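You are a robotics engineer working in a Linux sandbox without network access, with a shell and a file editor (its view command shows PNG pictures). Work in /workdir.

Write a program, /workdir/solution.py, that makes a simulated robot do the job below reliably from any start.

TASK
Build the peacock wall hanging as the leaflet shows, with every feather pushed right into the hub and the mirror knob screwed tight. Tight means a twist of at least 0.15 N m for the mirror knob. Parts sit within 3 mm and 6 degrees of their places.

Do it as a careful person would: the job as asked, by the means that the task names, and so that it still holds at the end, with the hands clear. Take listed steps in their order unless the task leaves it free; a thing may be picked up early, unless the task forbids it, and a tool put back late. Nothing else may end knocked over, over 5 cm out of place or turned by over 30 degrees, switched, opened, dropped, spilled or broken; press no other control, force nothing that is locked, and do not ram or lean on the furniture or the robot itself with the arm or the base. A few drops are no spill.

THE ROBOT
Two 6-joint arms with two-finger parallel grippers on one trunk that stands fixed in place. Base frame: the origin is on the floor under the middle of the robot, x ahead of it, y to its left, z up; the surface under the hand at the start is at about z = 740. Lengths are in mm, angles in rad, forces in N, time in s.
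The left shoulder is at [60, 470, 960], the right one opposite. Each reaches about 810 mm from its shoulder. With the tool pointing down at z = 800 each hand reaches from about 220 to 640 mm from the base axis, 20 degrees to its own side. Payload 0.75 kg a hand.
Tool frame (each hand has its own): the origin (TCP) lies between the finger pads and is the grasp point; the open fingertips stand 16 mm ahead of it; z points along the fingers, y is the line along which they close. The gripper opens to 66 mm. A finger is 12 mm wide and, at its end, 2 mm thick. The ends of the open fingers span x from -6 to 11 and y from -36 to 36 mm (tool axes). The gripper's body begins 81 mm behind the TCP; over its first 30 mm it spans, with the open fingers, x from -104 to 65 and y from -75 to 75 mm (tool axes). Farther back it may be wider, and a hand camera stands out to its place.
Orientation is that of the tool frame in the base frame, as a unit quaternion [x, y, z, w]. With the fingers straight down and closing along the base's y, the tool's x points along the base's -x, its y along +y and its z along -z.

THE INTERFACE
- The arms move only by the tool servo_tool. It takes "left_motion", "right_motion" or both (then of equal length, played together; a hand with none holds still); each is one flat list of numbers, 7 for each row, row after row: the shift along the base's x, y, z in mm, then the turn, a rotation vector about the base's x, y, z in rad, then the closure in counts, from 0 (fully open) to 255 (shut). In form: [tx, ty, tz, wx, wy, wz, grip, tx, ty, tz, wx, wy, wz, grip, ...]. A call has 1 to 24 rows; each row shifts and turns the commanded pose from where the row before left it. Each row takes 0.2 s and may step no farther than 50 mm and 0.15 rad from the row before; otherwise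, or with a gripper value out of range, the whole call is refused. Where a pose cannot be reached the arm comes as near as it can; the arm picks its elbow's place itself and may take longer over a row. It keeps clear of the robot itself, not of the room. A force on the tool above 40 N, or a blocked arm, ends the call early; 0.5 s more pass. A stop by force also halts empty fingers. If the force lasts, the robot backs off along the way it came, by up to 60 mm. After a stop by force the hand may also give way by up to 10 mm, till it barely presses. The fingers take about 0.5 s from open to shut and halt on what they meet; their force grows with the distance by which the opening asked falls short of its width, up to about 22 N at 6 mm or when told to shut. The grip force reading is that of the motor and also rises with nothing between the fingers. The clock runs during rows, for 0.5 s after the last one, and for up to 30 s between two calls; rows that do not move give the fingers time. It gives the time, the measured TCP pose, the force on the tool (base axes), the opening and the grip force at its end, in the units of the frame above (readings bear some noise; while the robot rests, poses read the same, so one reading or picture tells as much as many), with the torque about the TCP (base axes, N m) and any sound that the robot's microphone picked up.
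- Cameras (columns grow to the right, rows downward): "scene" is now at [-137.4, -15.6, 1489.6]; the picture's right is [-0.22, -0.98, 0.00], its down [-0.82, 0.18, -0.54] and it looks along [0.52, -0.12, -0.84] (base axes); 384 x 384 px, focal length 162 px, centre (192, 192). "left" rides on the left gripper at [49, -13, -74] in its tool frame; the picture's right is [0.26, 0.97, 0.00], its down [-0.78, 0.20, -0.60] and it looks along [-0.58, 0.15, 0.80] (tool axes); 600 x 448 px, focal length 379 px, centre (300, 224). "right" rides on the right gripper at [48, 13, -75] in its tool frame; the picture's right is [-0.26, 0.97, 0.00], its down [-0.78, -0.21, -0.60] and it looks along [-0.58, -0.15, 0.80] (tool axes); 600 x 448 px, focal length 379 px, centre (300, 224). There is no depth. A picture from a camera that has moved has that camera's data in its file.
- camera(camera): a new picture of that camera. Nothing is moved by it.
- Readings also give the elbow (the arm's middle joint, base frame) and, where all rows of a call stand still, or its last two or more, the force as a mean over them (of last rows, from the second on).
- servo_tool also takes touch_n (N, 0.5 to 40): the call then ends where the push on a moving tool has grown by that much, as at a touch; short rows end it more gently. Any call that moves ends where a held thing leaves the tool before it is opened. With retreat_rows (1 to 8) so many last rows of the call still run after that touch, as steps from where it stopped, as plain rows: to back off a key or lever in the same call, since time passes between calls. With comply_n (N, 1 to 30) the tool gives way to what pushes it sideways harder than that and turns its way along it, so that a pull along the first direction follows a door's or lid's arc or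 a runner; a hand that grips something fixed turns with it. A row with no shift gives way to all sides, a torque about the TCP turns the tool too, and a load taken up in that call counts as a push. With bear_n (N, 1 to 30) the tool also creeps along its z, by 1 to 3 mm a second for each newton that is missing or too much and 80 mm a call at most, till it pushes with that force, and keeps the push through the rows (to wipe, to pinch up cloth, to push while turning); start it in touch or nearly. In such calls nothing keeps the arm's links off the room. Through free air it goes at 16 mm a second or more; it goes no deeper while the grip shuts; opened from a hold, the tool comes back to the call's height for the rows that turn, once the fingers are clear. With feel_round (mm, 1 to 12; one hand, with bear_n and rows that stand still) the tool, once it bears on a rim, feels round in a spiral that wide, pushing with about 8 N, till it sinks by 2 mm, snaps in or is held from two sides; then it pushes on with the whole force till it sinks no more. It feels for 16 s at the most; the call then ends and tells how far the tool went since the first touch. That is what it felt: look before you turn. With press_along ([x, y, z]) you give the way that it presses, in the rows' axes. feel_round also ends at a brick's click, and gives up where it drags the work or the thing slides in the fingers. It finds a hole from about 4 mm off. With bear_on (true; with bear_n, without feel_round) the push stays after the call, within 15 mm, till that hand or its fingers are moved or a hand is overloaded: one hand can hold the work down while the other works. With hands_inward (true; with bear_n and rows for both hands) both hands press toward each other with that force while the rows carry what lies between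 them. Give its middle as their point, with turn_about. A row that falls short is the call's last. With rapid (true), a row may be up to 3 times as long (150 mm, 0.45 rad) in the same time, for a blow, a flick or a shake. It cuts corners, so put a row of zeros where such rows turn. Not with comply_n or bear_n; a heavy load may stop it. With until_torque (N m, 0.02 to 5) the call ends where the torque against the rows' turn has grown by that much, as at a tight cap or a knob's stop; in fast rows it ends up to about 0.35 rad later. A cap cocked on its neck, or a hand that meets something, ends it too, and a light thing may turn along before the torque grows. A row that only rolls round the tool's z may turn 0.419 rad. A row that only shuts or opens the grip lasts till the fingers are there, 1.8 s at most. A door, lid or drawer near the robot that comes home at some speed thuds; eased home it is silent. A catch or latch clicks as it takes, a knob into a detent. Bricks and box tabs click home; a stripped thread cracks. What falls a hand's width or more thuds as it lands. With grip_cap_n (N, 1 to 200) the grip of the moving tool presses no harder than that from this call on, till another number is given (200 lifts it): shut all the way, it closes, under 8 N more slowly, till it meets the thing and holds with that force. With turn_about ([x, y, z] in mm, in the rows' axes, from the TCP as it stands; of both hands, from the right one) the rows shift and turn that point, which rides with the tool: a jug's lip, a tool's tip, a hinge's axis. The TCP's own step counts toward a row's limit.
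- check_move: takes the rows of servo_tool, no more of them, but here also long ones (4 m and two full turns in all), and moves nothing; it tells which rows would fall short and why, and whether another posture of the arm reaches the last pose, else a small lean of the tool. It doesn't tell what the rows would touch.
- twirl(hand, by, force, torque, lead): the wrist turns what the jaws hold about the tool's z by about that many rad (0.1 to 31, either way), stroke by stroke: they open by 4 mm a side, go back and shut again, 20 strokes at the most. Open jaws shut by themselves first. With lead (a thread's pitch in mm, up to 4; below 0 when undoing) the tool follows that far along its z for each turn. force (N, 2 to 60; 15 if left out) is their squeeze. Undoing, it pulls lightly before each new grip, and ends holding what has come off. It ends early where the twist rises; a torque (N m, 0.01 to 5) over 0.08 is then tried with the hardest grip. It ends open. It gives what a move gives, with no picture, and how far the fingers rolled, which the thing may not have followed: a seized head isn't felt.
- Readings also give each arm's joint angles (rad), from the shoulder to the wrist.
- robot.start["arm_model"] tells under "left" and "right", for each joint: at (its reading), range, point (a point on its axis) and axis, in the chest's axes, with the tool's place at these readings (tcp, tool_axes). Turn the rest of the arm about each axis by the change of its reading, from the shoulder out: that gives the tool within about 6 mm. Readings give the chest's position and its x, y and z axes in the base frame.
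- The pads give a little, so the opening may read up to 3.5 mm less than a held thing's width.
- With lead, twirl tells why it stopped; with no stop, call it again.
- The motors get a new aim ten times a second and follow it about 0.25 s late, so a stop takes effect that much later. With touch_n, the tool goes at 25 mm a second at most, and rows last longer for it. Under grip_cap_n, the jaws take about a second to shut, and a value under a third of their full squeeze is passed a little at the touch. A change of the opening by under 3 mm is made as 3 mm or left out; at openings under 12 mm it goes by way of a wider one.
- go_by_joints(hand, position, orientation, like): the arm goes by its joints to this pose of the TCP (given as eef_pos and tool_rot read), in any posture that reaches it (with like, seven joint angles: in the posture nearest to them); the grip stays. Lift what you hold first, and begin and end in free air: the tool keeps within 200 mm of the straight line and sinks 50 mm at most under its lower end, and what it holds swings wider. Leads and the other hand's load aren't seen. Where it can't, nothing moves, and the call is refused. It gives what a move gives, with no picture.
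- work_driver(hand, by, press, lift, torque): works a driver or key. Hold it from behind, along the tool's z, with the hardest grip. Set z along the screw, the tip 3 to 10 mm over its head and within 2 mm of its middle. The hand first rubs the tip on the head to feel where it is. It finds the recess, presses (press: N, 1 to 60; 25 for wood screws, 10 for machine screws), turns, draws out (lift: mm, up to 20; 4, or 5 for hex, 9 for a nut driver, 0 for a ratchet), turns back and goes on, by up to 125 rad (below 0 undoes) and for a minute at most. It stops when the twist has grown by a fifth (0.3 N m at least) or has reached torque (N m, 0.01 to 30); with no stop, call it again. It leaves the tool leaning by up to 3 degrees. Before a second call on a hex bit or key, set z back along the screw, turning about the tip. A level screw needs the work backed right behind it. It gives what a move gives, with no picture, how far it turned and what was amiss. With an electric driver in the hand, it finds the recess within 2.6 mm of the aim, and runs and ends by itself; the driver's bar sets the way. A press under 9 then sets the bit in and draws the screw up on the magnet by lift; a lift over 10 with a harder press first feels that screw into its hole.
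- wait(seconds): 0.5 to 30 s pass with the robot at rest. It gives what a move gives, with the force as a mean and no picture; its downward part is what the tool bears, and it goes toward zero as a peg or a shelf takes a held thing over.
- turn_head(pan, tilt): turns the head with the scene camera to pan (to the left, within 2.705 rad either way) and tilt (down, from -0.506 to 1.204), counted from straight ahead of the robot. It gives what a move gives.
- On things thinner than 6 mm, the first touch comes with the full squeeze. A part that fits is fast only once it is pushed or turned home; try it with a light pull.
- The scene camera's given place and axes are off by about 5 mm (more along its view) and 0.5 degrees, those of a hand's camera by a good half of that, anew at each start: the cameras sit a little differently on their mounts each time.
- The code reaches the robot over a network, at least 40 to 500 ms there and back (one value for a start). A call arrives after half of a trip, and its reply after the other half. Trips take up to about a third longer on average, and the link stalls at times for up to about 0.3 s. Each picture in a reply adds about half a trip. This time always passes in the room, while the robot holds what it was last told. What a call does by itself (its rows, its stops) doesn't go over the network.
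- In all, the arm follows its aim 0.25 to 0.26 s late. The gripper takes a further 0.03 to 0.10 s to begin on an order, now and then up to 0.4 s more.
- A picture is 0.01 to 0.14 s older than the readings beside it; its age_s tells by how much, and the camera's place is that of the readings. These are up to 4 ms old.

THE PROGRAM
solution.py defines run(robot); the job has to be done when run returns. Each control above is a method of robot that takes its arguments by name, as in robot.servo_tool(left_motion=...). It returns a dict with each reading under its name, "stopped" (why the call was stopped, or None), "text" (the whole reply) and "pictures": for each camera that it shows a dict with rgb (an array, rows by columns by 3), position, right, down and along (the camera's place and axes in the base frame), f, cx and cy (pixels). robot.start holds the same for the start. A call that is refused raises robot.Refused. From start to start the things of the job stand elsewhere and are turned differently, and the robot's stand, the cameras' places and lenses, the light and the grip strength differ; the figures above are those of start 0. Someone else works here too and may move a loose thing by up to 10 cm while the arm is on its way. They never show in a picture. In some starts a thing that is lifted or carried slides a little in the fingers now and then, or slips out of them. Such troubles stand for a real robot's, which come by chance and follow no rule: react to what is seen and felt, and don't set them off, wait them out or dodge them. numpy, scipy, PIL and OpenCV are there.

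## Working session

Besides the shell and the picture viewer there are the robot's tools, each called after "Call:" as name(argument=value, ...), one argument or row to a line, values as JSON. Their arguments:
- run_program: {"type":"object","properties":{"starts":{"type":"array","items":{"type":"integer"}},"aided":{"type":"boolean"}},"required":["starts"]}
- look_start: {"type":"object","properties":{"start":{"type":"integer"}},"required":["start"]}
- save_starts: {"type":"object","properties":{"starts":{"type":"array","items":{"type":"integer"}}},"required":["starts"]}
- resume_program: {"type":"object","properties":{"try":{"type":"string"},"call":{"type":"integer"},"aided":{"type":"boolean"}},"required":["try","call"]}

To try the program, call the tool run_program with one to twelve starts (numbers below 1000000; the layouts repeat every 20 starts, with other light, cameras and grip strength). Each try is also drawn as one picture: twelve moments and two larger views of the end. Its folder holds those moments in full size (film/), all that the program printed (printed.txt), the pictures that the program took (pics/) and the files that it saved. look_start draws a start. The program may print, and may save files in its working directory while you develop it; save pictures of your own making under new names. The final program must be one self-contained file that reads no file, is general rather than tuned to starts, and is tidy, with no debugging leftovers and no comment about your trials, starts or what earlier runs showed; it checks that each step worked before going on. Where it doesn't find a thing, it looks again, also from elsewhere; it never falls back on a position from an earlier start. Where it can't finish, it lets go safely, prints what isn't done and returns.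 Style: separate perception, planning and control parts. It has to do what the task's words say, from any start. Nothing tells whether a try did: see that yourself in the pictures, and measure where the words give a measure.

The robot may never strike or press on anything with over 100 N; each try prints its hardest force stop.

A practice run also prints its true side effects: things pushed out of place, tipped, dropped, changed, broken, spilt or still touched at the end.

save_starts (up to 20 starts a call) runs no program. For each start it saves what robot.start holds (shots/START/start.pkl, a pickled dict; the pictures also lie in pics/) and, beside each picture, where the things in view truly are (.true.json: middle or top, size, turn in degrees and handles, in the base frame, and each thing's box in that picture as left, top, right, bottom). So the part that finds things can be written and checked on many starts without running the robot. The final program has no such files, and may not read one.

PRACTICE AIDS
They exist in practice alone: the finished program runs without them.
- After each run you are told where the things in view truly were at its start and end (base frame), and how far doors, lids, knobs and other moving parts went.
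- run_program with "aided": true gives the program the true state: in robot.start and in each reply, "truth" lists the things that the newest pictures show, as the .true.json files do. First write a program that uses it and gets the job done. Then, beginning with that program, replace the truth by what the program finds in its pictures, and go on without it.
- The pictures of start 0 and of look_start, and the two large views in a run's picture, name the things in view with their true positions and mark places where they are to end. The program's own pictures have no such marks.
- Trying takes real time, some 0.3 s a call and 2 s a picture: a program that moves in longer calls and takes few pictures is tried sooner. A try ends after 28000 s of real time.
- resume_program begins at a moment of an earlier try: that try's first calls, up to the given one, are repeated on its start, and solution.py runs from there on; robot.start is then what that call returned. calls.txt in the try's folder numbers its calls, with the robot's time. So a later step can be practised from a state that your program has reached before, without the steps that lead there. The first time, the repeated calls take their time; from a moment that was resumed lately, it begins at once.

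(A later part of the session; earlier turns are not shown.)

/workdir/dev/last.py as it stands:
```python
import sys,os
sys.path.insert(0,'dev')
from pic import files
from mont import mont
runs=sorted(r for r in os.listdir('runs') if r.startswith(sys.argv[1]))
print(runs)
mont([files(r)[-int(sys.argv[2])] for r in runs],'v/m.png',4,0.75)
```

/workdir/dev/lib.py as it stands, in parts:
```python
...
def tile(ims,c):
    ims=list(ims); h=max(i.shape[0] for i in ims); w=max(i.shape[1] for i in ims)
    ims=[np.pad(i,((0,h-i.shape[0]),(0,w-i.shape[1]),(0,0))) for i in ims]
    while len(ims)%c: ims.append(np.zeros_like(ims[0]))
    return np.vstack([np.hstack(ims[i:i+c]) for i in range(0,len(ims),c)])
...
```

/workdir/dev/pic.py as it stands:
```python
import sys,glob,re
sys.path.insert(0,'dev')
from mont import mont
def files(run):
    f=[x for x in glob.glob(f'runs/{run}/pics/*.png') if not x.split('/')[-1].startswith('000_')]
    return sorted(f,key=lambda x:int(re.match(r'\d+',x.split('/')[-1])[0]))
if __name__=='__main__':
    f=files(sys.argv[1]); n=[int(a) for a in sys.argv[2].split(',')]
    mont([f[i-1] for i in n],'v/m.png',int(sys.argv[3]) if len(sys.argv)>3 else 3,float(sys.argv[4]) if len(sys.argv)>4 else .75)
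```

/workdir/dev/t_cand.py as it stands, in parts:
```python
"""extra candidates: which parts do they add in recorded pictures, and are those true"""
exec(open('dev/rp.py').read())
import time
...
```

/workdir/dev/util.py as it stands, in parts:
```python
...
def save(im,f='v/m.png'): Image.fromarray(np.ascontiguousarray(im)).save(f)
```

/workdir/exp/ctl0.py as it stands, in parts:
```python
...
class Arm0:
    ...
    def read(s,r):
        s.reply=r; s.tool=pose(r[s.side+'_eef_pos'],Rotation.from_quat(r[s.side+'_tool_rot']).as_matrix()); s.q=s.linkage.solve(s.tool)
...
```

Call:
run_program(
  starts=[14016,15001,15002,15004,15005,15007,15008,15010,15011,15014,15016,15017],
)

```text
start 14016: the program ran to its end; ended at 1486 s after 883 calls; force stops 0; side effects: none; picture: runs/081_start14016/film.png
truly, at the start (base frame, mm): peacock board middle [504.0, 96.0, 766.0], turned 170.0 degrees; long feather middle [379.0, 388.0, 750.0], turned -90.0 degrees; short feather middle [395.0, -176.0, 750.0], turned 3.0 degrees; long feather middle [437.0, 388.0, 750.0], turned -90.0 degrees; short feather middle [398.0, -231.0, 750.0], turned 3.0 degrees; long feather middle [495.0, 387.0, 750.0], turned -90.0 degrees; short feather middle [401.0, -287.0, 750.0], turned 3.0 degrees; long feather middle [553.0, 387.0, 750.0], turned -90.0 degrees; short feather middle [405.0, -343.0, 750.0], turned 3.0 degrees; long feather middle [704.0, 461.0, 745.0], turned -130.0 degrees; peacock wing middle [513.0, -243.0, 750.0], turned 122.0 degrees; peacock wing middle [596.0, -201.0, 750.0], turned -87.0 degrees; peacock body middle [580.0, -316.0, 750.0], turned -87.0 degrees; long feather tray middle [495.0, 387.0, 746.0], turned -90.0 degrees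; peacock piece tray middle [500.0, -254.0, 746.0], turned -87.0 degrees
truly, at the end (base frame, mm): peacock board middle [388.0, 5.0, 766.0], turned 168.0 degrees; long feather middle [313.0, 52.0, 755.0], turned 178.0 degrees; short feather middle [406.0, -15.0, 755.0], turned -84.0 degrees; long feather middle [379.0, -34.0, 755.0], turned -103.0 degrees; short feather middle [364.0, -6.0, 755.0], turned -120.0 degrees; long feather middle [330.0, -4.0, 755.0], turned -142.0 degrees; short feather middle [337.0, 30.0, 755.0], turned -163.0 degrees; long feather middle [437.0, -27.0, 755.0], turned -63.0 degrees; short feather middle [445.0, 6.0, 755.0], turned -42.0 degrees; long feather middle [477.0, 16.0, 755.0], turned -22.0 degrees; peacock wing middle [432.0, 58.0, 770.0], turned 168.0 degrees; peacock wing middle [371.0, 72.0, 770.0], turned 168.0 degrees; peacock body middle [394.0, 34.0, 780.0], turned 167.0 degrees; mirror knob middle [401.0, 60.0, 792.0], turned -104.0 degrees; long feather tray middle [495.0, 387.0, 746.0], turned -90.0 degrees; peacock piece tray middle [500.0, -254.0, 746.0], turned -87.0 degrees
Setback: stopped in row 3 (left hand): the held thing left the tool; the commanded pose is now the measured one
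Setback: stopped in row 22 (right hand): the held thing left the tool; the commanded pose is now the measured one
The peacock is built, and its knob is tight.

start 15001: the program ran to its end; ended at 1312 s after 779 calls; force stops 0; side effects: none; picture: runs/081_start15001/film.png
truly, at the start (base frame, mm): peacock board middle [417.0, -65.0, 766.0], turned -177.0 degrees; long feather middle [285.0, 269.0, 750.0], turned -72.0 degrees; short feather middle [288.0, -306.0, 750.0], turned 12.0 degrees; long feather middle [340.0, 287.0, 750.0], turned -72.0 degrees; short feather middle [305.0, -359.0, 750.0], turned 47.0 degrees; long feather middle [395.0, 305.0, 750.0], turned -72.0 degrees; short feather middle [312.0, -415.0, 750.0], turned 12.0 degrees; long feather middle [451.0, 323.0, 750.0], turned -72.0 degrees; short feather middle [323.0, -470.0, 750.0], turned 12.0 degrees; long feather middle [512.0, 367.0, 750.0], turned -66.0 degrees; peacock wing middle [394.0, -359.0, 750.0], turned 31.0 degrees; peacock wing middle [490.0, -320.0, 750.0], turned 155.0 degrees; peacock body middle [492.0, -417.0, 750.0], turned -78.0 degrees; mirror knob middle [392.0, -437.0, 752.0], turned -78.0 degrees; peacock piece tray middle [404.0, -367.0, 746.0], turned -78.0 degrees; long feather tray middle [395.0, 305.0, 746.0], turned -72.0 degrees
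truly, at the end (base frame, mm): peacock board middle [382.0, -77.0, 766.0], turned -176.0 degrees; long feather middle [296.0, -52.0, 755.0], turned -167.0 degrees; short feather middle [362.0, -94.0, 755.0], turned -104.0 degrees; long feather middle [385.0, -117.0, 755.0], turned -86.0 degrees; long feather middle [463.0, -41.0, 755.0], turned -6.0 degrees; long feather middle [437.0, -93.0, 755.0], turned -47.0 degrees; short feather middle [326.0, -69.0, 755.0], turned -144.0 degrees; long feather middle [329.0, -101.0, 755.0], turned -126.0 degrees; peacock wing middle [409.0, -12.0, 770.0], turned -176.0 degrees; peacock wing middle [346.0, -18.0, 770.0], turned -176.0 degrees; peacock body middle [379.0, -47.0, 780.0], turned -176.0 degrees; mirror knob middle [378.0, -20.0, 792.0], turned -88.0 degrees; peacock piece tray middle [404.0, -367.0, 746.0], turned -78.0 degrees; long feather tray middle [395.0, 305.0, 746.0], turned -72.0 degrees
Setback: stopped in row 14 (right hand): the held thing left the tool; the commanded pose is now the measured one
The peacock is built, and its knob is tight.

start 15002: the program ran to its end; ended at 1451 s after 799 calls; force stops 0; side effects: none; picture: runs/081_start15002/film.png
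truly, at the start (base frame, mm): peacock board middle [412.0, 76.0, 766.0], turned -15.0 degrees; long feather middle [276.0, 454.0, 750.0], turned -103.0 degrees; short feather middle [309.0, -177.0, 750.0], turned -56.0 degrees; long feather middle [333.0, 441.0, 750.0], turned -103.0 degrees; short feather middle [286.0, -234.0, 750.0], turned -7.0 degrees; long feather middle [389.0, 428.0, 750.0], turned -103.0 degrees; short feather middle [279.0, -290.0, 750.0], turned -7.0 degrees; long feather middle [446.0, 415.0, 750.0], turned -103.0 degrees; short feather middle [272.0, -345.0, 750.0], turned -7.0 degrees; long feather middle [502.0, 401.0, 750.0], turned -103.0 degrees; peacock wing middle [400.0, -206.0, 750.0], turned 151.0 degrees; peacock wing middle [488.0, -204.0, 750.0], turned 139.0 degrees; peacock body middle [449.0, -351.0, 750.0], turned -97.0 degrees; mirror knob middle [348.0, -337.0, 752.0], turned -97.0 degrees; long feather tray middle [389.0, 428.0, 746.0], turned -103.0 degrees; peacock piece tray middle [382.0, -274.0, 746.0], turned -97.0 degrees
truly, at the end (base frame, mm): peacock board middle [381.0, 31.0, 766.0], turned -16.0 degrees; long feather middle [453.0, -22.0, 755.0], turned -8.0 degrees; short feather middle [431.0, 3.0, 755.0], turned 13.0 degrees; long feather middle [392.0, 70.0, 755.0], turned 74.0 degrees; short feather middle [407.0, 41.0, 755.0], turned 53.0 degrees; long feather middle [439.0, 37.0, 755.0], turned 35.0 degrees; short feather middle [364.0, 52.0, 755.0], turned 95.0 degrees; long feather middle [293.0, 25.0, 755.0], turned 154.0 degrees; short feather middle [324.0, 34.0, 755.0], turned 134.0 degrees; long feather middle [335.0, 65.0, 755.0], turned 114.0 degrees; peacock wing middle [335.0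, -20.0, 770.0], turned -15.0 degrees; peacock wing middle [395.0, -37.0, 770.0], turned -16.0 degrees; peacock body middle [375.0, 2.0, 780.0], turned -16.0 degrees; mirror knob middle [366.0, -23.0, 792.0], turned -113.0 degrees; long feather tray middle [389.0, 428.0, 746.0], turned -103.0 degrees; peacock piece tray middle [382.0, -274.0, 746.0], turned -97.0 degrees
The peacock is built, and its knob is tight.

start 15004: the program ran to its end; ended at 1226 s after 644 calls; force stops 0; side effects: none; picture: runs/081_start15004/film.png
truly, at the start (base frame, mm): peacock board middle [428.0, -32.0, 766.0], turned -25.0 degrees; long feather middle [332.0, 273.0, 750.0], turned -81.0 degrees; long feather middle [389.0, 282.0, 750.0], turned -81.0 degrees; short feather middle [322.0, -327.0, 750.0], turned -5.0 degrees; long feather middle [446.0, 291.0, 750.0], turned -81.0 degrees; short feather middle [317.0, -382.0, 750.0], turned -5.0 degrees; long feather middle [504.0, 301.0, 750.0], turned -81.0 degrees; short feather middle [312.0, -438.0, 750.0], turned -5.0 degrees; long feather middle [561.0, 310.0, 750.0], turned -81.0 degrees; peacock wing middle [423.0, -291.0, 750.0], turned 63.0 degrees; peacock wing middle [519.0, -308.0, 750.0], turned -30.0 degrees; peacock body middle [490.0, -437.0, 750.0], turned -95.0 degrees; mirror knob middle [388.0, -427.0, 752.0], turned -95.0 degrees; peacock piece tray middle [419.0, -363.0, 746.0], turned -95.0 degrees; long feather tray middle [446.0, 291.0, 746.0], turned -81.0 degrees; peacock leaflet middle [738.0, -48.0, 873.0], turned -88.0 degrees
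truly, at the end (base frame, mm): peacock board middle [377.0, -85.0, 766.0], turned -27.0 degrees; long feather middle [338.0, -42.0, 755.0], turned 102.0 degrees; long feather middle [434.0, -92.0, 755.0], turned 23.0 degrees; long feather middle [289.0, -74.0, 755.0], turned 143.0 degrees; long feather middle [395.0, -49.0, 755.0], turned 63.0 degrees; peacock wing middle [321.0, -126.0, 770.0], turned -27.0 degrees; peacock body middle [364.0, -113.0, 780.0], turned -27.0 degrees; peacock piece tray middle [419.0, -363.0, 746.0], turned -95.0 degrees; long feather tray middle [447.0, 291.0, 746.0], turned -81.0 degrees
The peacock is built, and its knob is tight.

start 15005: the program ran to its end; ended at 1095 s after 647 calls; force stops 0; side effects: none; picture: runs/081_start15005/film.png
truly, at the start (base frame, mm): peacock board middle [450.0, 102.0, 766.0], turned 10.0 degrees; long feather middle [322.0, 421.0, 750.0], turned -97.0 degrees; short feather middle [353.0, -171.0, 750.0], turned 169.0 degrees; long feather middle [380.0, 413.0, 750.0], turned -97.0 degrees; short feather middle [346.0, -222.0, 750.0], turned -4.0 degrees; long feather middle [437.0, 406.0, 750.0], turned -97.0 degrees; short feather middle [342.0, -278.0, 750.0], turned -4.0 degrees; long feather middle [495.0, 399.0, 750.0], turned -97.0 degrees; short feather middle [339.0, -334.0, 750.0], turned -4.0 degrees; long feather middle [553.0, 391.0, 750.0], turned -97.0 degrees; peacock wing middle [454.0, -250.0, 750.0], turned -106.0 degrees; peacock wing middle [552.0, -187.0, 750.0], turned -135.0 degrees; peacock body middle [516.0, -328.0, 750.0], turned -94.0 degrees; mirror knob middle [414.0, -320.0, 752.0], turned -94.0 degrees; peacock piece tray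 middle [444.0, -256.0, 746.0], turned -94.0 degrees; long feather tray middle [437.0, 406.0, 746.0], turned -97.0 degrees
truly, at the end (base frame, mm): peacock board middle [342.0, 61.0, 766.0], turned 12.0 degrees; long feather middle [285.0, 70.0, 755.0], turned 141.0 degrees; short feather middle [399.0, 60.0, 755.0], turned 42.0 degrees; long feather middle [393.0, 93.0, 755.0], turned 61.0 degrees; short feather middle [318.0, 72.0, 755.0], turned 122.0 degrees; long feather middle [430.0, 49.0, 755.0], turned 22.0 degrees; short feather middle [360.0, 81.0, 755.0], turned 83.0 degrees; long feather middle [335.0, 100.0, 755.0], turned 101.0 degrees; short feather middle [290.0, 38.0, 755.0], turned 162.0 degrees; long feather middle [267.0, 15.0, 755.0], turned -179.0 degrees; peacock wing middle [325.0, -6.0, 770.0], turned 12.0 degrees; peacock wing middle [386.0, 7.0, 770.0], turned 12.0 degrees; peacock body middle [350.0, 32.0, 780.0], turned 12.0 degrees; mirror knob middle [354.0, 6.0, 792.0], turned -113.0 degrees; long feather tray middle [438.0, 406.0, 746.0], turned -97.0 degrees; peacock piece tray middle [444.0, -256.0, 746.0], turned -94.0 degrees
The peacock is built, and its knob is tight.

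start 15007: the program ran to its end; ended at 1400 s after 841 calls; force stops 0; side effects: none; picture: runs/081_start15007/film.png
truly, at the start (base frame, mm): peacock board middle [492.0, -14.0, 766.0], turned 173.0 degrees; long feather middle [370.0, 341.0, 750.0], turned -96.0 degrees; short feather middle [411.0, -282.0, 750.0], turned -3.0 degrees; long feather middle [428.0, 336.0, 750.0], turned -96.0 degrees; short feather middle [408.0, -338.0, 750.0], turned -3.0 degrees; long feather middle [486.0, 330.0, 750.0], turned -96.0 degrees; short feather middle [405.0, -394.0, 750.0], turned -3.0 degrees; long feather middle [543.0, 324.0, 750.0], turned -96.0 degrees; short feather middle [402.0, -450.0, 750.0], turned -3.0 degrees; long feather middle [719.0, 305.0, 745.0], turned -126.0 degrees; peacock wing middle [494.0, -283.0, 750.0], turned 159.0 degrees; peacock wing middle [588.0, -279.0, 750.0], turned -116.0 degrees; peacock body middle [579.0, -443.0, 750.0], turned -93.0 degrees; mirror knob middle [477.0, -436.0, 752.0], turned -93.0 degrees; peacock piece tray middle [507.0, -371.0, 746.0], turned -93.0 degrees
truly, at the end (base frame, mm): peacock board middle [388.0, -51.0, 766.0], turned 178.0 degrees; long feather middle [305.0, -19.0, 755.0], turned -171.0 degrees; short feather middle [333.0, -37.0, 755.0], turned -151.0 degrees; long feather middle [333.0, -69.0, 755.0], turned -132.0 degrees; long feather middle [443.0, -73.0, 755.0], turned -51.0 degrees; long feather middle [387.0, -92.0, 755.0], turned -91.0 degrees; peacock wing middle [421.0, 10.0, 770.0], turned 178.0 degrees; peacock wing middle [359.0, 12.0, 770.0], turned 178.0 degrees; peacock body middle [387.0, -21.0, 780.0], turned 178.0 degrees; mirror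 knob middle [390.0, 6.0, 792.0], turned -89.0 degrees; peacock piece tray middle [506.0, -370.0, 746.0], turned -93.0 degrees; long feather tray middle [486.0, 330.0, 746.0], turned -96.0 degrees
Setback: stopped in row 1 (left hand): the held thing left the tool; the commanded pose is now the measured one
Setback: stopped in row 1 (left hand): the held thing left the tool; the commanded pose is now the measured one
Setback: stopped in row 1 (left hand): the held thing left the tool; the commanded pose is now the measured one
The peacock is built, and its knob is tight.

start 15008: the program ran to its end; ended at 1663 s after 862 calls; force stops 0; side effects: none; picture: runs/081_start15008/film.png
truly, at the start (base frame, mm): peacock board middle [437.0, 41.0, 766.0], turned -160.0 degrees; long feather middle [328.0, 380.0, 750.0], turned -99.0 degrees; short feather middle [327.0, -179.0, 750.0], turned 1.0 degrees; long feather middle [385.0, 371.0, 750.0], turned -99.0 degrees; short feather middle [328.0, -235.0, 750.0], turned 1.0 degrees; long feather middle [443.0, 362.0, 750.0], turned -99.0 degrees; short feather middle [329.0, -291.0, 750.0], turned 1.0 degrees; long feather middle [500.0, 354.0, 750.0], turned -99.0 degrees; short feather middle [330.0, -347.0, 750.0], turned 1.0 degrees; long feather middle [557.0, 345.0, 750.0], turned -99.0 degrees; peacock wing middle [426.0, -177.0, 750.0], turned -76.0 degrees; peacock wing middle [527.0, -212.0, 750.0], turned -89.0 degrees; peacock body middle [506.0, -327.0, 750.0], turned -89.0 degrees; mirror knob middle [404.0, -327.0, 752.0], turned -89.0 degrees; peacock piece tray middle [429.0, -261.0, 746.0], turned -89.0 degrees; long feather tray middle [443.0, 362.0, 746.0], turned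 -99.0 degrees
truly, at the end (base frame, mm): peacock board middle [369.0, 59.0, 766.0], turned -154.0 degrees; long feather middle [281.0, 48.0, 755.0], turned -143.0 degrees; short feather middle [395.0, 55.0, 755.0], turned -44.0 degrees; long feather middle [431.0, 122.0, 755.0], turned 15.0 degrees; short feather middle [355.0, 34.0, 755.0], turned -85.0 degrees; long feather middle [426.0, 64.0, 755.0], turned -25.0 degrees; short feather middle [413.0, 95.0, 755.0], turned -4.0 degrees; long feather middle [328.0, 16.0, 755.0], turned -104.0 degrees; short feather middle [314.0, 45.0, 755.0], turned -123.0 degrees; long feather middle [386.0, 23.0, 755.0], turned -64.0 degrees; peacock wing middle [370.0, 128.0, 770.0], turned -154.0 degrees; peacock wing middle [313.0, 101.0, 770.0], turned -154.0 degrees; peacock body middle [354.0, 86.0, 780.0], turned -153.0 degrees; mirror knob middle [344.0, 110.0, 792.0], turned -70.0 degrees; long feather tray middle [443.0, 362.0, 746.0], turned -99.0 degrees; peacock piece tray middle [429.0, -261.0, 746.0], turned -89.0 degrees
Setback: the left wing does not go in
Setback: a pose is out of reach
The peacock is built, and its knob is tight.

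start 15010: the program ran to its end; ended at 1468 s after 817 calls; force stops 0; side effects: none; picture: runs/081_start15010/film.png
truly, at the start (base frame, mm): peacock board middle [421.0, -4.0, 766.0], turned 162.0 degrees; long feather middle [299.0, 315.0, 750.0], turned -87.0 degrees; short feather middle [329.0, -242.0, 750.0], turned 167.0 degrees; long feather middle [357.0, 318.0, 750.0], turned -87.0 degrees; short feather middle [341.0, -320.0, 750.0], turned -3.0 degrees; long feather middle [415.0, 321.0, 750.0], turned -87.0 degrees; short feather middle [338.0, -375.0, 750.0], turned -3.0 degrees; long feather middle [472.0, 324.0, 750.0], turned -87.0 degrees; short feather middle [336.0, -431.0, 750.0], turned -3.0 degrees; long feather middle [671.0, 310.0, 745.0], turned -130.0 degrees; peacock wing middle [434.0, -290.0, 750.0], turned -73.0 degrees; peacock wing middle [527.0, -267.0, 750.0], turned 23.0 degrees; peacock body middle [513.0, -422.0, 750.0], turned -93.0 degrees; mirror knob middle [411.0, -417.0, 752.0], turned -93.0 degrees; long feather tray middle [415.0, 321.0, 746.0], turned -87.0 degrees; peacock piece tray middle [439.0, -352.0, 746.0], turned -93.0 degrees
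truly, at the end (base frame, mm): peacock board middle [359.0, 19.0, 766.0], turned 174.0 degrees; long feather middle [280.0, 58.0, 755.0], turned -176.0 degrees; short feather middle [416.0, 25.0, 755.0], turned -37.0 degrees; long feather middle [446.0, 40.0, 755.0], turned -16.0 degrees; short feather middle [335.0, 6.0, 755.0], turned -118.0 degrees; long feather middle [355.0, -22.0, 755.0], turned -96.0 degrees; short feather middle [379.0, 1.0, 755.0], turned -78.0 degrees; long feather middle [303.0, 5.0, 755.0], turned -137.0 degrees; short feather middle [305.0, 37.0, 755.0], turned -156.0 degrees; long feather middle [410.0, -8.0, 755.0], turned -58.0 degrees; peacock wing middle [397.0, 77.0, 770.0], turned 173.0 degrees; peacock wing middle [335.0, 84.0, 770.0], turned 173.0 degrees; peacock body middle [361.0, 49.0, 780.0], turned 174.0 degrees; mirror knob middle [365.0, 75.0, 792.0], turned -99.0 degrees; peacock piece tray middle [439.0, -352.0, 746.0], turned -93.0 degrees; long feather tray middle [415.0, 321.0, 746.0], turned -87.0 degrees
Setback: the left wing does not go in
The peacock is built, and its knob is tight.

start 15011: the program ran to its end; ended at 1192 s after 713 calls; force stops 0; side effects: none; picture: runs/081_start15011/film.png
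truly, at the start (base frame, mm): peacock board middle [472.0, 29.0, 766.0], turned -95.0 degrees; long feather middle [339.0, 379.0, 750.0], turned -100.0 degrees; short feather middle [331.0, -205.0, 750.0], turned -176.0 degrees; long feather middle [397.0, 369.0, 750.0], turned -100.0 degrees; short feather middle [350.0, -272.0, 750.0], turned 0.0 degrees; long feather middle [454.0, 359.0, 750.0], turned -100.0 degrees; short feather middle [350.0, -328.0, 750.0], turned 0.0 degrees; long feather middle [511.0, 348.0, 750.0], turned -100.0 degrees; short feather middle [350.0, -384.0, 750.0], turned 0.0 degrees; long feather middle [568.0, 338.0, 750.0], turned -100.0 degrees; peacock wing middle [448.0, -222.0, 750.0], turned -1.0 degrees; peacock wing middle [533.0, -281.0, 750.0], turned -32.0 degrees; peacock body middle [527.0, -367.0, 750.0], turned -90.0 degrees; mirror knob middle [424.0, -366.0, 752.0], turned -90.0 degrees; peacock piece tray middle [450.0, -300.0, 746.0], turned -90.0 degrees; long feather tray middle [454.0, 358.0, 746.0], turned -100.0 degrees
truly, at the end (base frame, mm): peacock board middle [333.0, 61.0, 766.0], turned -96.0 degrees; long feather middle [373.0, 57.0, 755.0], turned -6.0 degrees; short feather middle [350.0, 81.0, 755.0], turned 15.0 degrees; long feather middle [296.0, -20.0, 755.0], turned -85.0 degrees; short feather middle [347.0, 38.0, 755.0], turned -24.0 degrees; long feather middle [349.0, 5.0, 755.0], turned -45.0 degrees; short feather middle [316.0, 7.0, 755.0], turned -64.0 degrees; long feather middle [358.0, 114.0, 755.0], turned 35.0 degrees; short feather middle [326.0, 117.0, 755.0], turned 54.0 degrees; long feather middle [311.0, 147.0, 755.0], turned 74.0 degrees; peacock wing middle [275.0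, 98.0, 770.0], turned -96.0 degrees; peacock wing middle [269.0, 36.0, 770.0], turned -95.0 degrees; peacock body middle [303.0, 63.0, 780.0], turned -95.0 degrees; mirror knob middle [277.0, 67.0, 792.0], turned -86.0 degrees; long feather tray middle [454.0, 359.0, 746.0], turned -100.0 degrees; peacock piece tray middle [450.0, -300.0, 746.0], turned -90.0 degrees
Setback: the short feather is not where it was
The peacock is built, and its knob is tight.

start 15014: the program ran to its end; ended at 1332 s after 722 calls; force stops 0; side effects: none; picture: runs/081_start15014/film.png
truly, at the start (base frame, mm): peacock board middle [374.0, -42.0, 766.0], turned 27.0 degrees; long feather middle [282.0, 349.0, 750.0], turned -96.0 degrees; short feather middle [273.0, -267.0, 750.0], turned -1.0 degrees; long feather middle [339.0, 343.0, 750.0], turned -96.0 degrees; short feather middle [272.0, -323.0, 750.0], turned -1.0 degrees; long feather middle [397.0, 337.0, 750.0], turned -96.0 degrees; short feather middle [271.0, -379.0, 750.0], turned -1.0 degrees; long feather middle [455.0, 331.0, 750.0], turned -96.0 degrees; short feather middle [270.0, -435.0, 750.0], turned -1.0 degrees; long feather middle [512.0, 325.0, 750.0], turned -96.0 degrees; peacock wing middle [370.0, -265.0, 750.0], turned -62.0 degrees; peacock wing middle [471.0, -308.0, 750.0], turned -91.0 degrees; peacock body middle [447.0, -422.0, 750.0], turned -91.0 degrees; mirror knob middle [344.0, -418.0, 752.0], turned -91.0 degrees; peacock piece tray middle [372.0, -353.0, 746.0], turned -91.0 degrees; long feather tray middle [397.0, 337.0, 746.0], turned -96.0 degrees
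truly, at the end (base frame, mm): peacock board middle [356.0, 5.0, 766.0], turned 24.0 degrees; long feather middle [399.0, 46.0, 755.0], turned 73.0 degrees; short feather middle [412.0, 16.0, 755.0], turned 52.0 degrees; long feather middle [444.0, 12.0, 755.0], turned 35.0 degrees; short feather middle [311.0, -30.0, 755.0], turned 175.0 degrees; long feather middle [298.0, 1.0, 755.0], turned 154.0 degrees; short feather middle [329.0, 11.0, 755.0], turned 135.0 degrees; long feather middle [339.0, 42.0, 755.0], turned 114.0 degrees; short feather middle [370.0, 29.0, 755.0], turned 93.0 degrees; long feather middle [292.0, -56.0, 755.0], turned -167.0 degrees; peacock wing middle [353.0, -64.0, 770.0], turned 25.0 degrees; peacock wing middle [410.0, -38.0, 770.0], turned 24.0 degrees; peacock body middle [370.0, -22.0, 779.0], turned 24.0 degrees; mirror knob middle [379.0, -46.0, 791.0], turned -123.0 degrees; peacock piece tray middle [372.0, -353.0, 746.0], turned -91.0 degrees; long feather tray middle [397.0, 337.0, 746.0], turned -96.0 degrees
Setback: stopped in row 4 (left hand): the held thing left the tool; the commanded pose is now the measured one
The peacock is built, and its knob is tight.

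start 15016: the program ran to its end; ended at 1652 s after 937 calls; force stops 0; side effects: none; picture: runs/081_start15016/film.png
truly, at the start (base frame, mm): peacock board middle [504.0, 96.0, 766.0], turned 170.0 degrees; long feather middle [379.0, 388.0, 750.0], turned -90.0 degrees; short feather middle [395.0, -176.0, 750.0], turned 3.0 degrees; long feather middle [437.0, 388.0, 750.0], turned -90.0 degrees; short feather middle [398.0, -231.0, 750.0], turned 3.0 degrees; long feather middle [495.0, 387.0, 750.0], turned -90.0 degrees; short feather middle [401.0, -287.0, 750.0], turned 3.0 degrees; long feather middle [553.0, 387.0, 750.0], turned -90.0 degrees; short feather middle [405.0, -343.0, 750.0], turned 3.0 degrees; long feather middle [704.0, 461.0, 745.0], turned -130.0 degrees; peacock wing middle [513.0, -243.0, 750.0], turned 122.0 degrees; peacock wing middle [596.0, -201.0, 750.0], turned -87.0 degrees; peacock body middle [580.0, -316.0, 750.0], turned -87.0 degrees; long feather tray middle [495.0, 387.0, 746.0], turned -90.0 degrees; peacock piece tray middle [500.0, -254.0, 746.0], turned -87.0 degrees
truly, at the end (base frame, mm): peacock board middle [368.0, 23.0, 766.0], turned 178.0 degrees; long feather middle [313.0, 5.0, 755.0], turned -132.0 degrees; short feather middle [313.0, 37.0, 755.0], turned -151.0 degrees; long feather middle [453.0, 49.0, 755.0], turned -14.0 degrees; short feather middle [424.0, 33.0, 755.0], turned -33.0 degrees; long feather middle [367.0, -18.0, 755.0], turned -92.0 degrees; short feather middle [389.0, 7.0, 755.0], turned -72.0 degrees; long feather middle [286.0, 55.0, 755.0], turned -170.0 degrees; short feather middle [346.0, 8.0, 755.0], turned -111.0 degrees; long feather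 middle [422.0, 1.0, 755.0], turned -52.0 degrees; peacock wing middle [402.0, 83.0, 770.0], turned 178.0 degrees; peacock wing middle [339.0, 86.0, 770.0], turned 178.0 degrees; peacock body middle [368.0, 53.0, 779.0], turned 178.0 degrees; mirror knob middle [370.0, 80.0, 791.0], turned -87.0 degrees; long feather tray middle [495.0, 387.0, 746.0], turned -90.0 degrees; peacock piece tray middle [500.0, -254.0, 746.0], turned -87.0 degrees
Setback: the left wing does not go in
The peacock is built, and its knob is tight.

start 15017: the program ran to its end; ended at 1367 s after 694 calls; force stops 0; side effects: none; picture: runs/081_start15017/film.png
truly, at the start (base frame, mm): peacock board middle [416.0, 78.0, 766.0], turned -88.0 degrees; long feather middle [337.0, 431.0, 750.0], turned -104.0 degrees; short feather middle [363.0, -169.0, 750.0], turned 0.0 degrees; long feather middle [393.0, 418.0, 750.0], turned -104.0 degrees; short feather middle [363.0, -225.0, 750.0], turned 0.0 degrees; long feather middle [449.0, 404.0, 750.0], turned -104.0 degrees; short feather middle [364.0, -281.0, 750.0], turned 0.0 degrees; long feather middle [506.0, 390.0, 750.0], turned -104.0 degrees; short feather middle [364.0, -337.0, 750.0], turned 0.0 degrees; long feather middle [579.0, 428.0, 750.0], turned -80.0 degrees; peacock wing middle [454.0, -199.0, 750.0], turned -176.0 degrees; peacock wing middle [539.0, -220.0, 750.0], turned 45.0 degrees; peacock body middle [541.0, -319.0, 750.0], turned -90.0 degrees; mirror knob middle [438.0, -319.0, 752.0], turned -90.0 degrees; long feather tray middle [449.0, 404.0, 746.0], turned -104.0 degrees; peacock piece tray middle [464.0, -252.0, 746.0], turned -90.0 degrees
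truly, at the end (base frame, mm): peacock board middle [325.0, 56.0, 766.0], turned -87.0 degrees; long feather middle [366.0, 58.0, 755.0], turned 2.0 degrees; short feather middle [340.0, 79.0, 755.0], turned 24.0 degrees; long feather middle [349.0, 3.0, 755.0], turned -37.0 degrees; short feather middle [310.0, 111.0, 755.0], turned 62.0 degrees; long feather middle [291.0, 138.0, 755.0], turned 82.0 degrees; short feather middle [342.0, 36.0, 755.0], turned -15.0 degrees; long feather middle [343.0, 112.0, 755.0], turned 43.0 degrees; short feather middle [316.0, 1.0, 755.0], turned -56.0 degrees; long feather middle [300.0, -29.0, 755.0], turned -76.0 degrees; peacock wing middle [262.0, 84.0, 770.0], turned -86.0 degrees; peacock wing middle [266.0, 22.0, 770.0], turned -87.0 degrees; peacock body middle [295.0, 53.0, 780.0], turned -87.0 degrees; mirror knob middle [269.0, 53.0, 791.0], turned -105.0 degrees; long feather tray middle [449.0, 404.0, 746.0], turned -104.0 degrees; peacock piece tray middle [464.0, -252.0, 746.0], turned -90.0 degrees
Setback: the fingers did not get round the long feather
Setback: stopped in row 6 (left hand): the held thing left the tool; the commanded pose is now the measured one
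The peacock is built, and its knob is tight.
```

```bash
cd /workdir && cmp solution.py /tmp/final_081.py && echo same-as-run && cat dev/ver.py && cat > /tmp/e081.txt <<'E'
14016: B 388 5 766 168; L 313 52 755 178; S 406 -15 755 -84; L 379 -34 755 -103; S 364 -6 755 -120; L 330 -4 755 -142; S 337 30 755 -163; L 437 -27 755 -63; S 445 6 755 -42; L 477 16 755 -22; W 432 58 770 168; W 371 72 770 168; Y 394 34 780 167; K 401 60 792 -104
15001: B 382 -77 766 -176; L 296 -52 755 -167; S 362 -94 755 -104; L 385 -117 755 -86; L 463 -41 755 -6; L 437 -93 755 -47; S 326 -69 755 -144; L 329 -101 755 -126; W 409 -12 770 -176; W 346 -18 770 -176; Y 379 -47 780 -176; K 378 -20 792 -88
15002: B 381 31 766 -16; L 453 -22 755 -8; S 431 3 755 13; L 392 70 755 74; S 407 41 755 53; L 439 37 755 35; S 364 52 755 95; L 293 25 755 154; S 324 34 755 134; L 335 65 755 114; W 335 -20 770 -15; W 395 -37 770 -16; Y 375 2 780 -16; K 366 -23 792 -113
15004: B 377 -85 766 -27; L 338 -42 755 102; L 434 -92 755 23; L 289 -74 755 143; L 395 -49 755 63; W 321 -126 770 -27; Y 364 -113 780 -27
15005: B 342 61 766 12; L 285 70 755 141; S 399 60 755 42; L 393 93 755 61; S 318 72 755 122; L 430 49 755 22; S 360 81 755 83; L 335 100 755 101; S 290 38 755 162; L 267 15 755 -179; W 325 -6 770 12; W 386 7 770 12; Y 350 32 780 12; K 354 6 792 -113
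15007: B 388 -51 766 178; L 305 -19 755 -171; S 333 -37 755 -151; L 333 -69 755 -132; L 443 -73 755 -51; L 387 -92 755 -91; W 421 10 770 178; W 359 12 770 178; Y 387 -21 780 178; K 390 6 792 -89
15008: B 369 59 766 -154; L 281 48 755 -143; S 395 55 755 -44; L 431 122 755 15; S 355 34 755 -85; L 426 64 755 -25; S 413 95 755 -4; L 328 16 755 -104; S 314 45 755 -123; L 386 23 755 -64; W 370 128 770 -154; W 313 101 770 -154; Y 354 86 780 -153; K 344 110 792 -70
15010: B 359 19 766 174; L 280 58 755 -176; S 416 25 755 -37; L 446 40 755 -16; S 335 6 755 -118; L 355 -22 755 -96; S 379 1 755 -78; L 303 5 755 -137; S 305 37 755 -156; L 410 -8 755 -58; W 397 77 770 173; W 335 84 770 173; Y 361 49 780 174; K 365 75 792 -99
15011: B 333 61 766 -96; L 373 57 755 -6; S 350 81 755 15; L 296 -20 755 -85; S 347 38 755 -24; L 349 5 755 -45; S 316 7 755 -64; L 358 114 755 35; S 326 117 755 54; L 311 147 755 74; W 275 98 770 -96; W 269 36 770 -95; Y 303 63 780 -95; K 277 67 792 -86
15014: B 356 5 766 24; L 399 46 755 73; S 412 16 755 52; L 444 12 755 35; S 311 -30 755 175; L 298 1 755 154; S 329 11 755 135; L 339 42 755 114; S 370 29 755 93; L 292 -56 755 -167; W 353 -64 770 25; W 410 -38 770 24; Y 370 -22 779 24; K 379 -46 791 -123
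15016: B 368 23 766 178; L 313 5 755 -132; S 313 37 755 -151; L 453 49 755 -14; S 424 33 755 -33; L 367 -18 755 -92; S 389 7 755 -72; L 286 55 755 -170; S 346 8 755 -111; L 422 1 755 -52; W 402 83 770 178; W 339 86 770 178; Y 368 53 779 178; K 370 80 791 -87
15017: B 325 56 766 -87; L 366 58 755 2; S 340 79 755 24; L 349 3 755 -37; S 310 111 755 62; L 291 138 755 82; S 342 36 755 -15; L 343 112 755 43; S 316 1 755 -56; L 300 -29 755 -76; W 262 84 770 -86; W 266 22 770 -87; Y 295 53 780 -87; K 269 53 791 -105
E
python3 dev/ver.py text /tmp/e081.txt; python3 dev/last.py 081 1
```

```text
same-as-run
"""errors of the parts against their seats, from true middles and yaws"""
exec(open('dev/lib.py').read())
import re
wrap=lambda a:(a+np.pi)%(2*np.pi)-np.pi
def errors(things):
    b=[t for t in things if t[0]=='peacock board'][0]
    R=rot_z(b[2]*DEG); B=pose(np.array(b[1])*(1,1,0)-R@np.r_[SHAPES['board'].middle[:2],0]+750*UP,R)
    out={}
    for name,c,yaw in things:
        key={'peacock wing':'wing','peacock body':'body','mirror knob':'knob'}.get(name,name)
        cand=[]
        for i,s in enumerate(SEATS):
            if key in s.shape.name:
                want=B@s.place; m=apply(want,s.shape.centre)
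                cand.append((norm(m-c),i,0 if s.shape.round else wrap(yaw*DEG-yaw_of(want))/DEG))
        if cand: e,i,a=min(cand); out[i]=(e,a)
    return out
def show(tag,things):
    e=errors(things); print(tag,'seen %d'%len(e),'missing',[i for i in range(13) if i not in e],'max %.1f mm'%max(v[0] for v in e.values()),'%.0f deg'%max(abs(v[1]) for v in e.values()))
if __name__=='__main__':
    if sys.argv[1]=='text':
        for line in open(sys.argv[2]):
            if line.strip():
                tag,rest=line.split(':',1); th=[]
                for item in rest.split(';'):
                    k,*v=item.split(); v=list(map(float,v))
                    th.append(({'B':'peacock board','L':'long feather','S':'short feather','W':'peacock wing','Y':'peacock body','K':'mirror knob'}[k],np.array(v[:3]),v[3]))
                show(tag,th)
    else:
        for run in sys.argv[1:]:
            T,S=pickle.load(open(f'runs/{run}/truth.pkl','rb'))
            n=max(sorted(T)[-3:],key=lambda n:(len(T[n]),n))
            tl=max([t.get('tilt') or 0 for k in T for t in T[k] if t['name']=='peacock board'])
            show(run+' tilt %d'%tl,[(t['name'],np.array(t['centre']),t['yaw']) for t in T[n]])
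14016 seen 13 missing [] max 1.4 mm 2 deg
15001 seen 11 missing [2, 3] max 1.1 mm 2 deg
15002 seen 13 missing [] max 1.7 mm 2 deg
15004 seen 6 missing [0, 1, 2, 3, 4, 9, 12] max 0.8 mm 1 deg
15005 seen 13 missing [] max 2.0 mm 1 deg
15007 seen 9 missing [1, 2, 3, 8] max 1.2 mm 1 deg
15008 seen 13 missing [] max 2.0 mm 1 deg
15010 seen 13 missing [] max 1.8 mm 2 deg
15011 seen 13 missing [] max 2.0 mm 2 deg
15014 seen 13 missing [] max 1.4 mm 2 deg
15016 seen 13 missing [] max 1.3 mm 2 deg
15017 seen 13 missing [] max 1.5 mm 2 deg
['081_start14016', '081_start15001', '081_start15002', '081_start15004', '081_start15005', '081_start15007', '081_start15008', '081_start15010', '081_start15011', '081_start15014', '081_start15016', '081_start15017']
```

View /workdir/v/m.png

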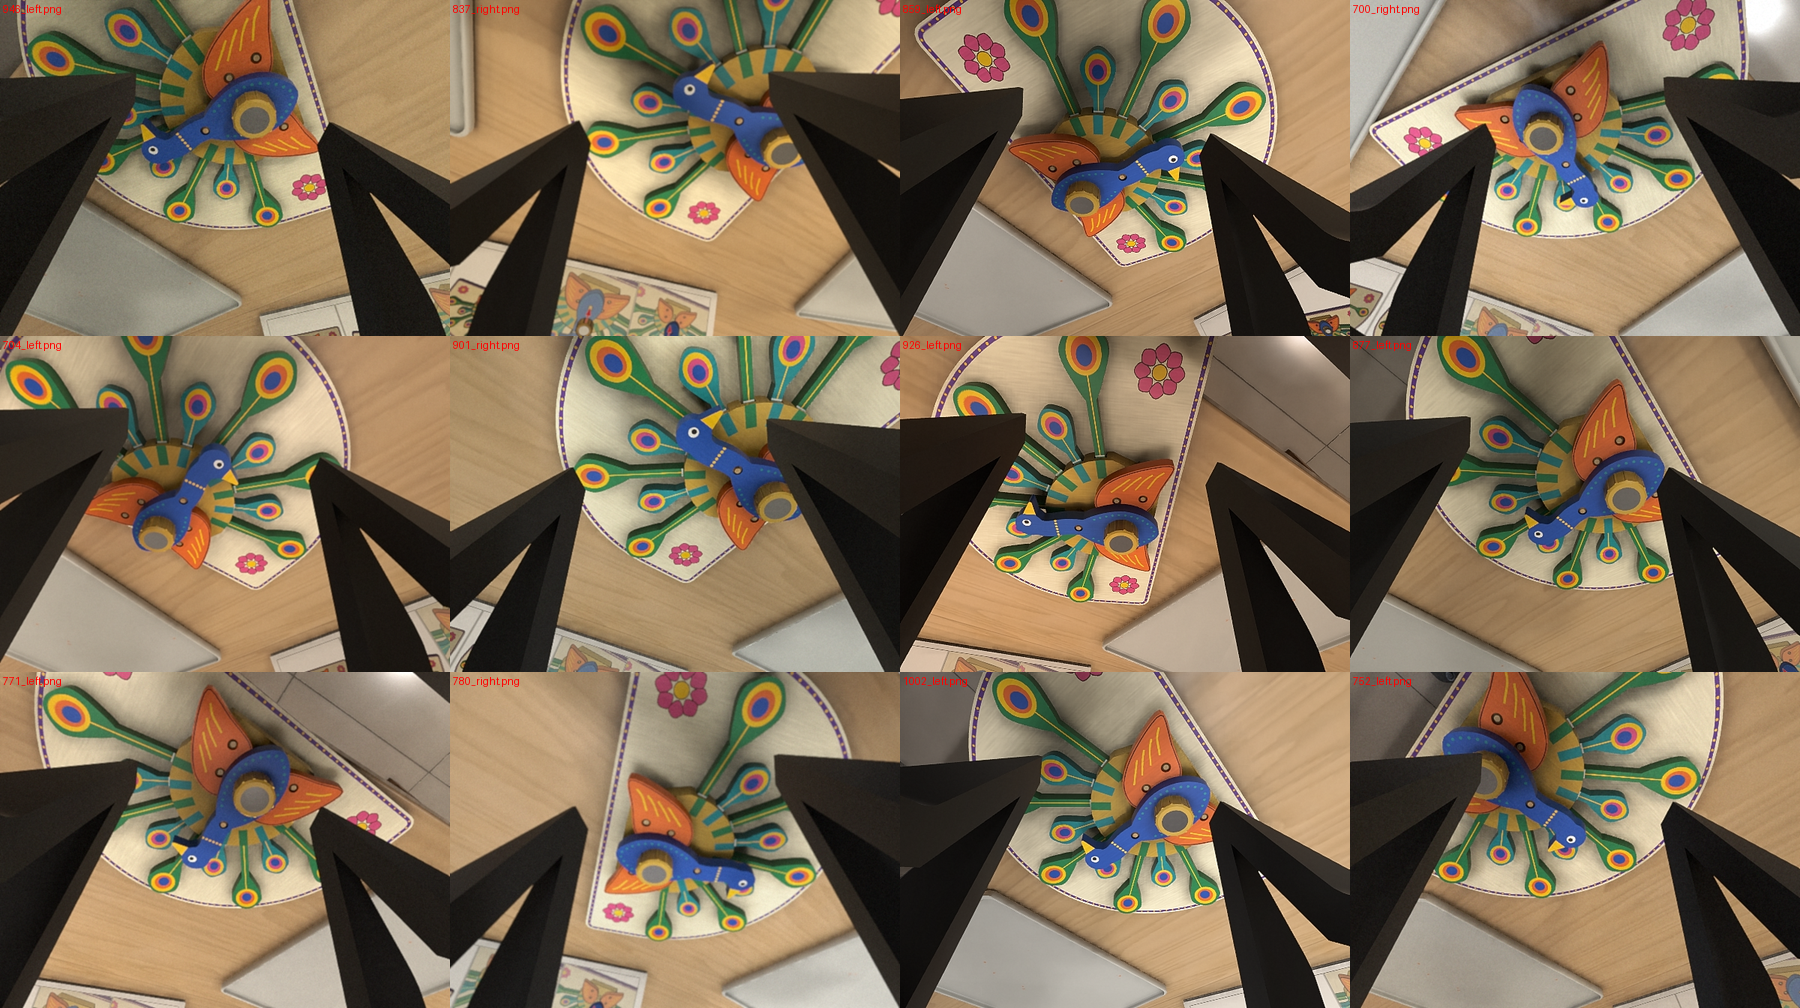

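```bash
cd /workdir && cat > /tmp/t5.py <<'E'
exec(open('dev/rp.py').read())
ims=[]
for r in ('15001','15004','15007'):
    fs=files('081_start'+r)[-3:]
    for f in fs:
        im=np.array(Image.open(f if f.endswith('.png') else f+'.png').convert('RGB'))
        cv2.putText(im,r+' '+os.path.basename(f),(5,20),0,0.6,(255,0,0),2); ims.append(im)
save(tile(ims,3),'v/end081.png')
E
python3 /tmp/t5.py; grep -hi "force" runs/081_start*/printed.txt | head
```

```text
(no output)
```

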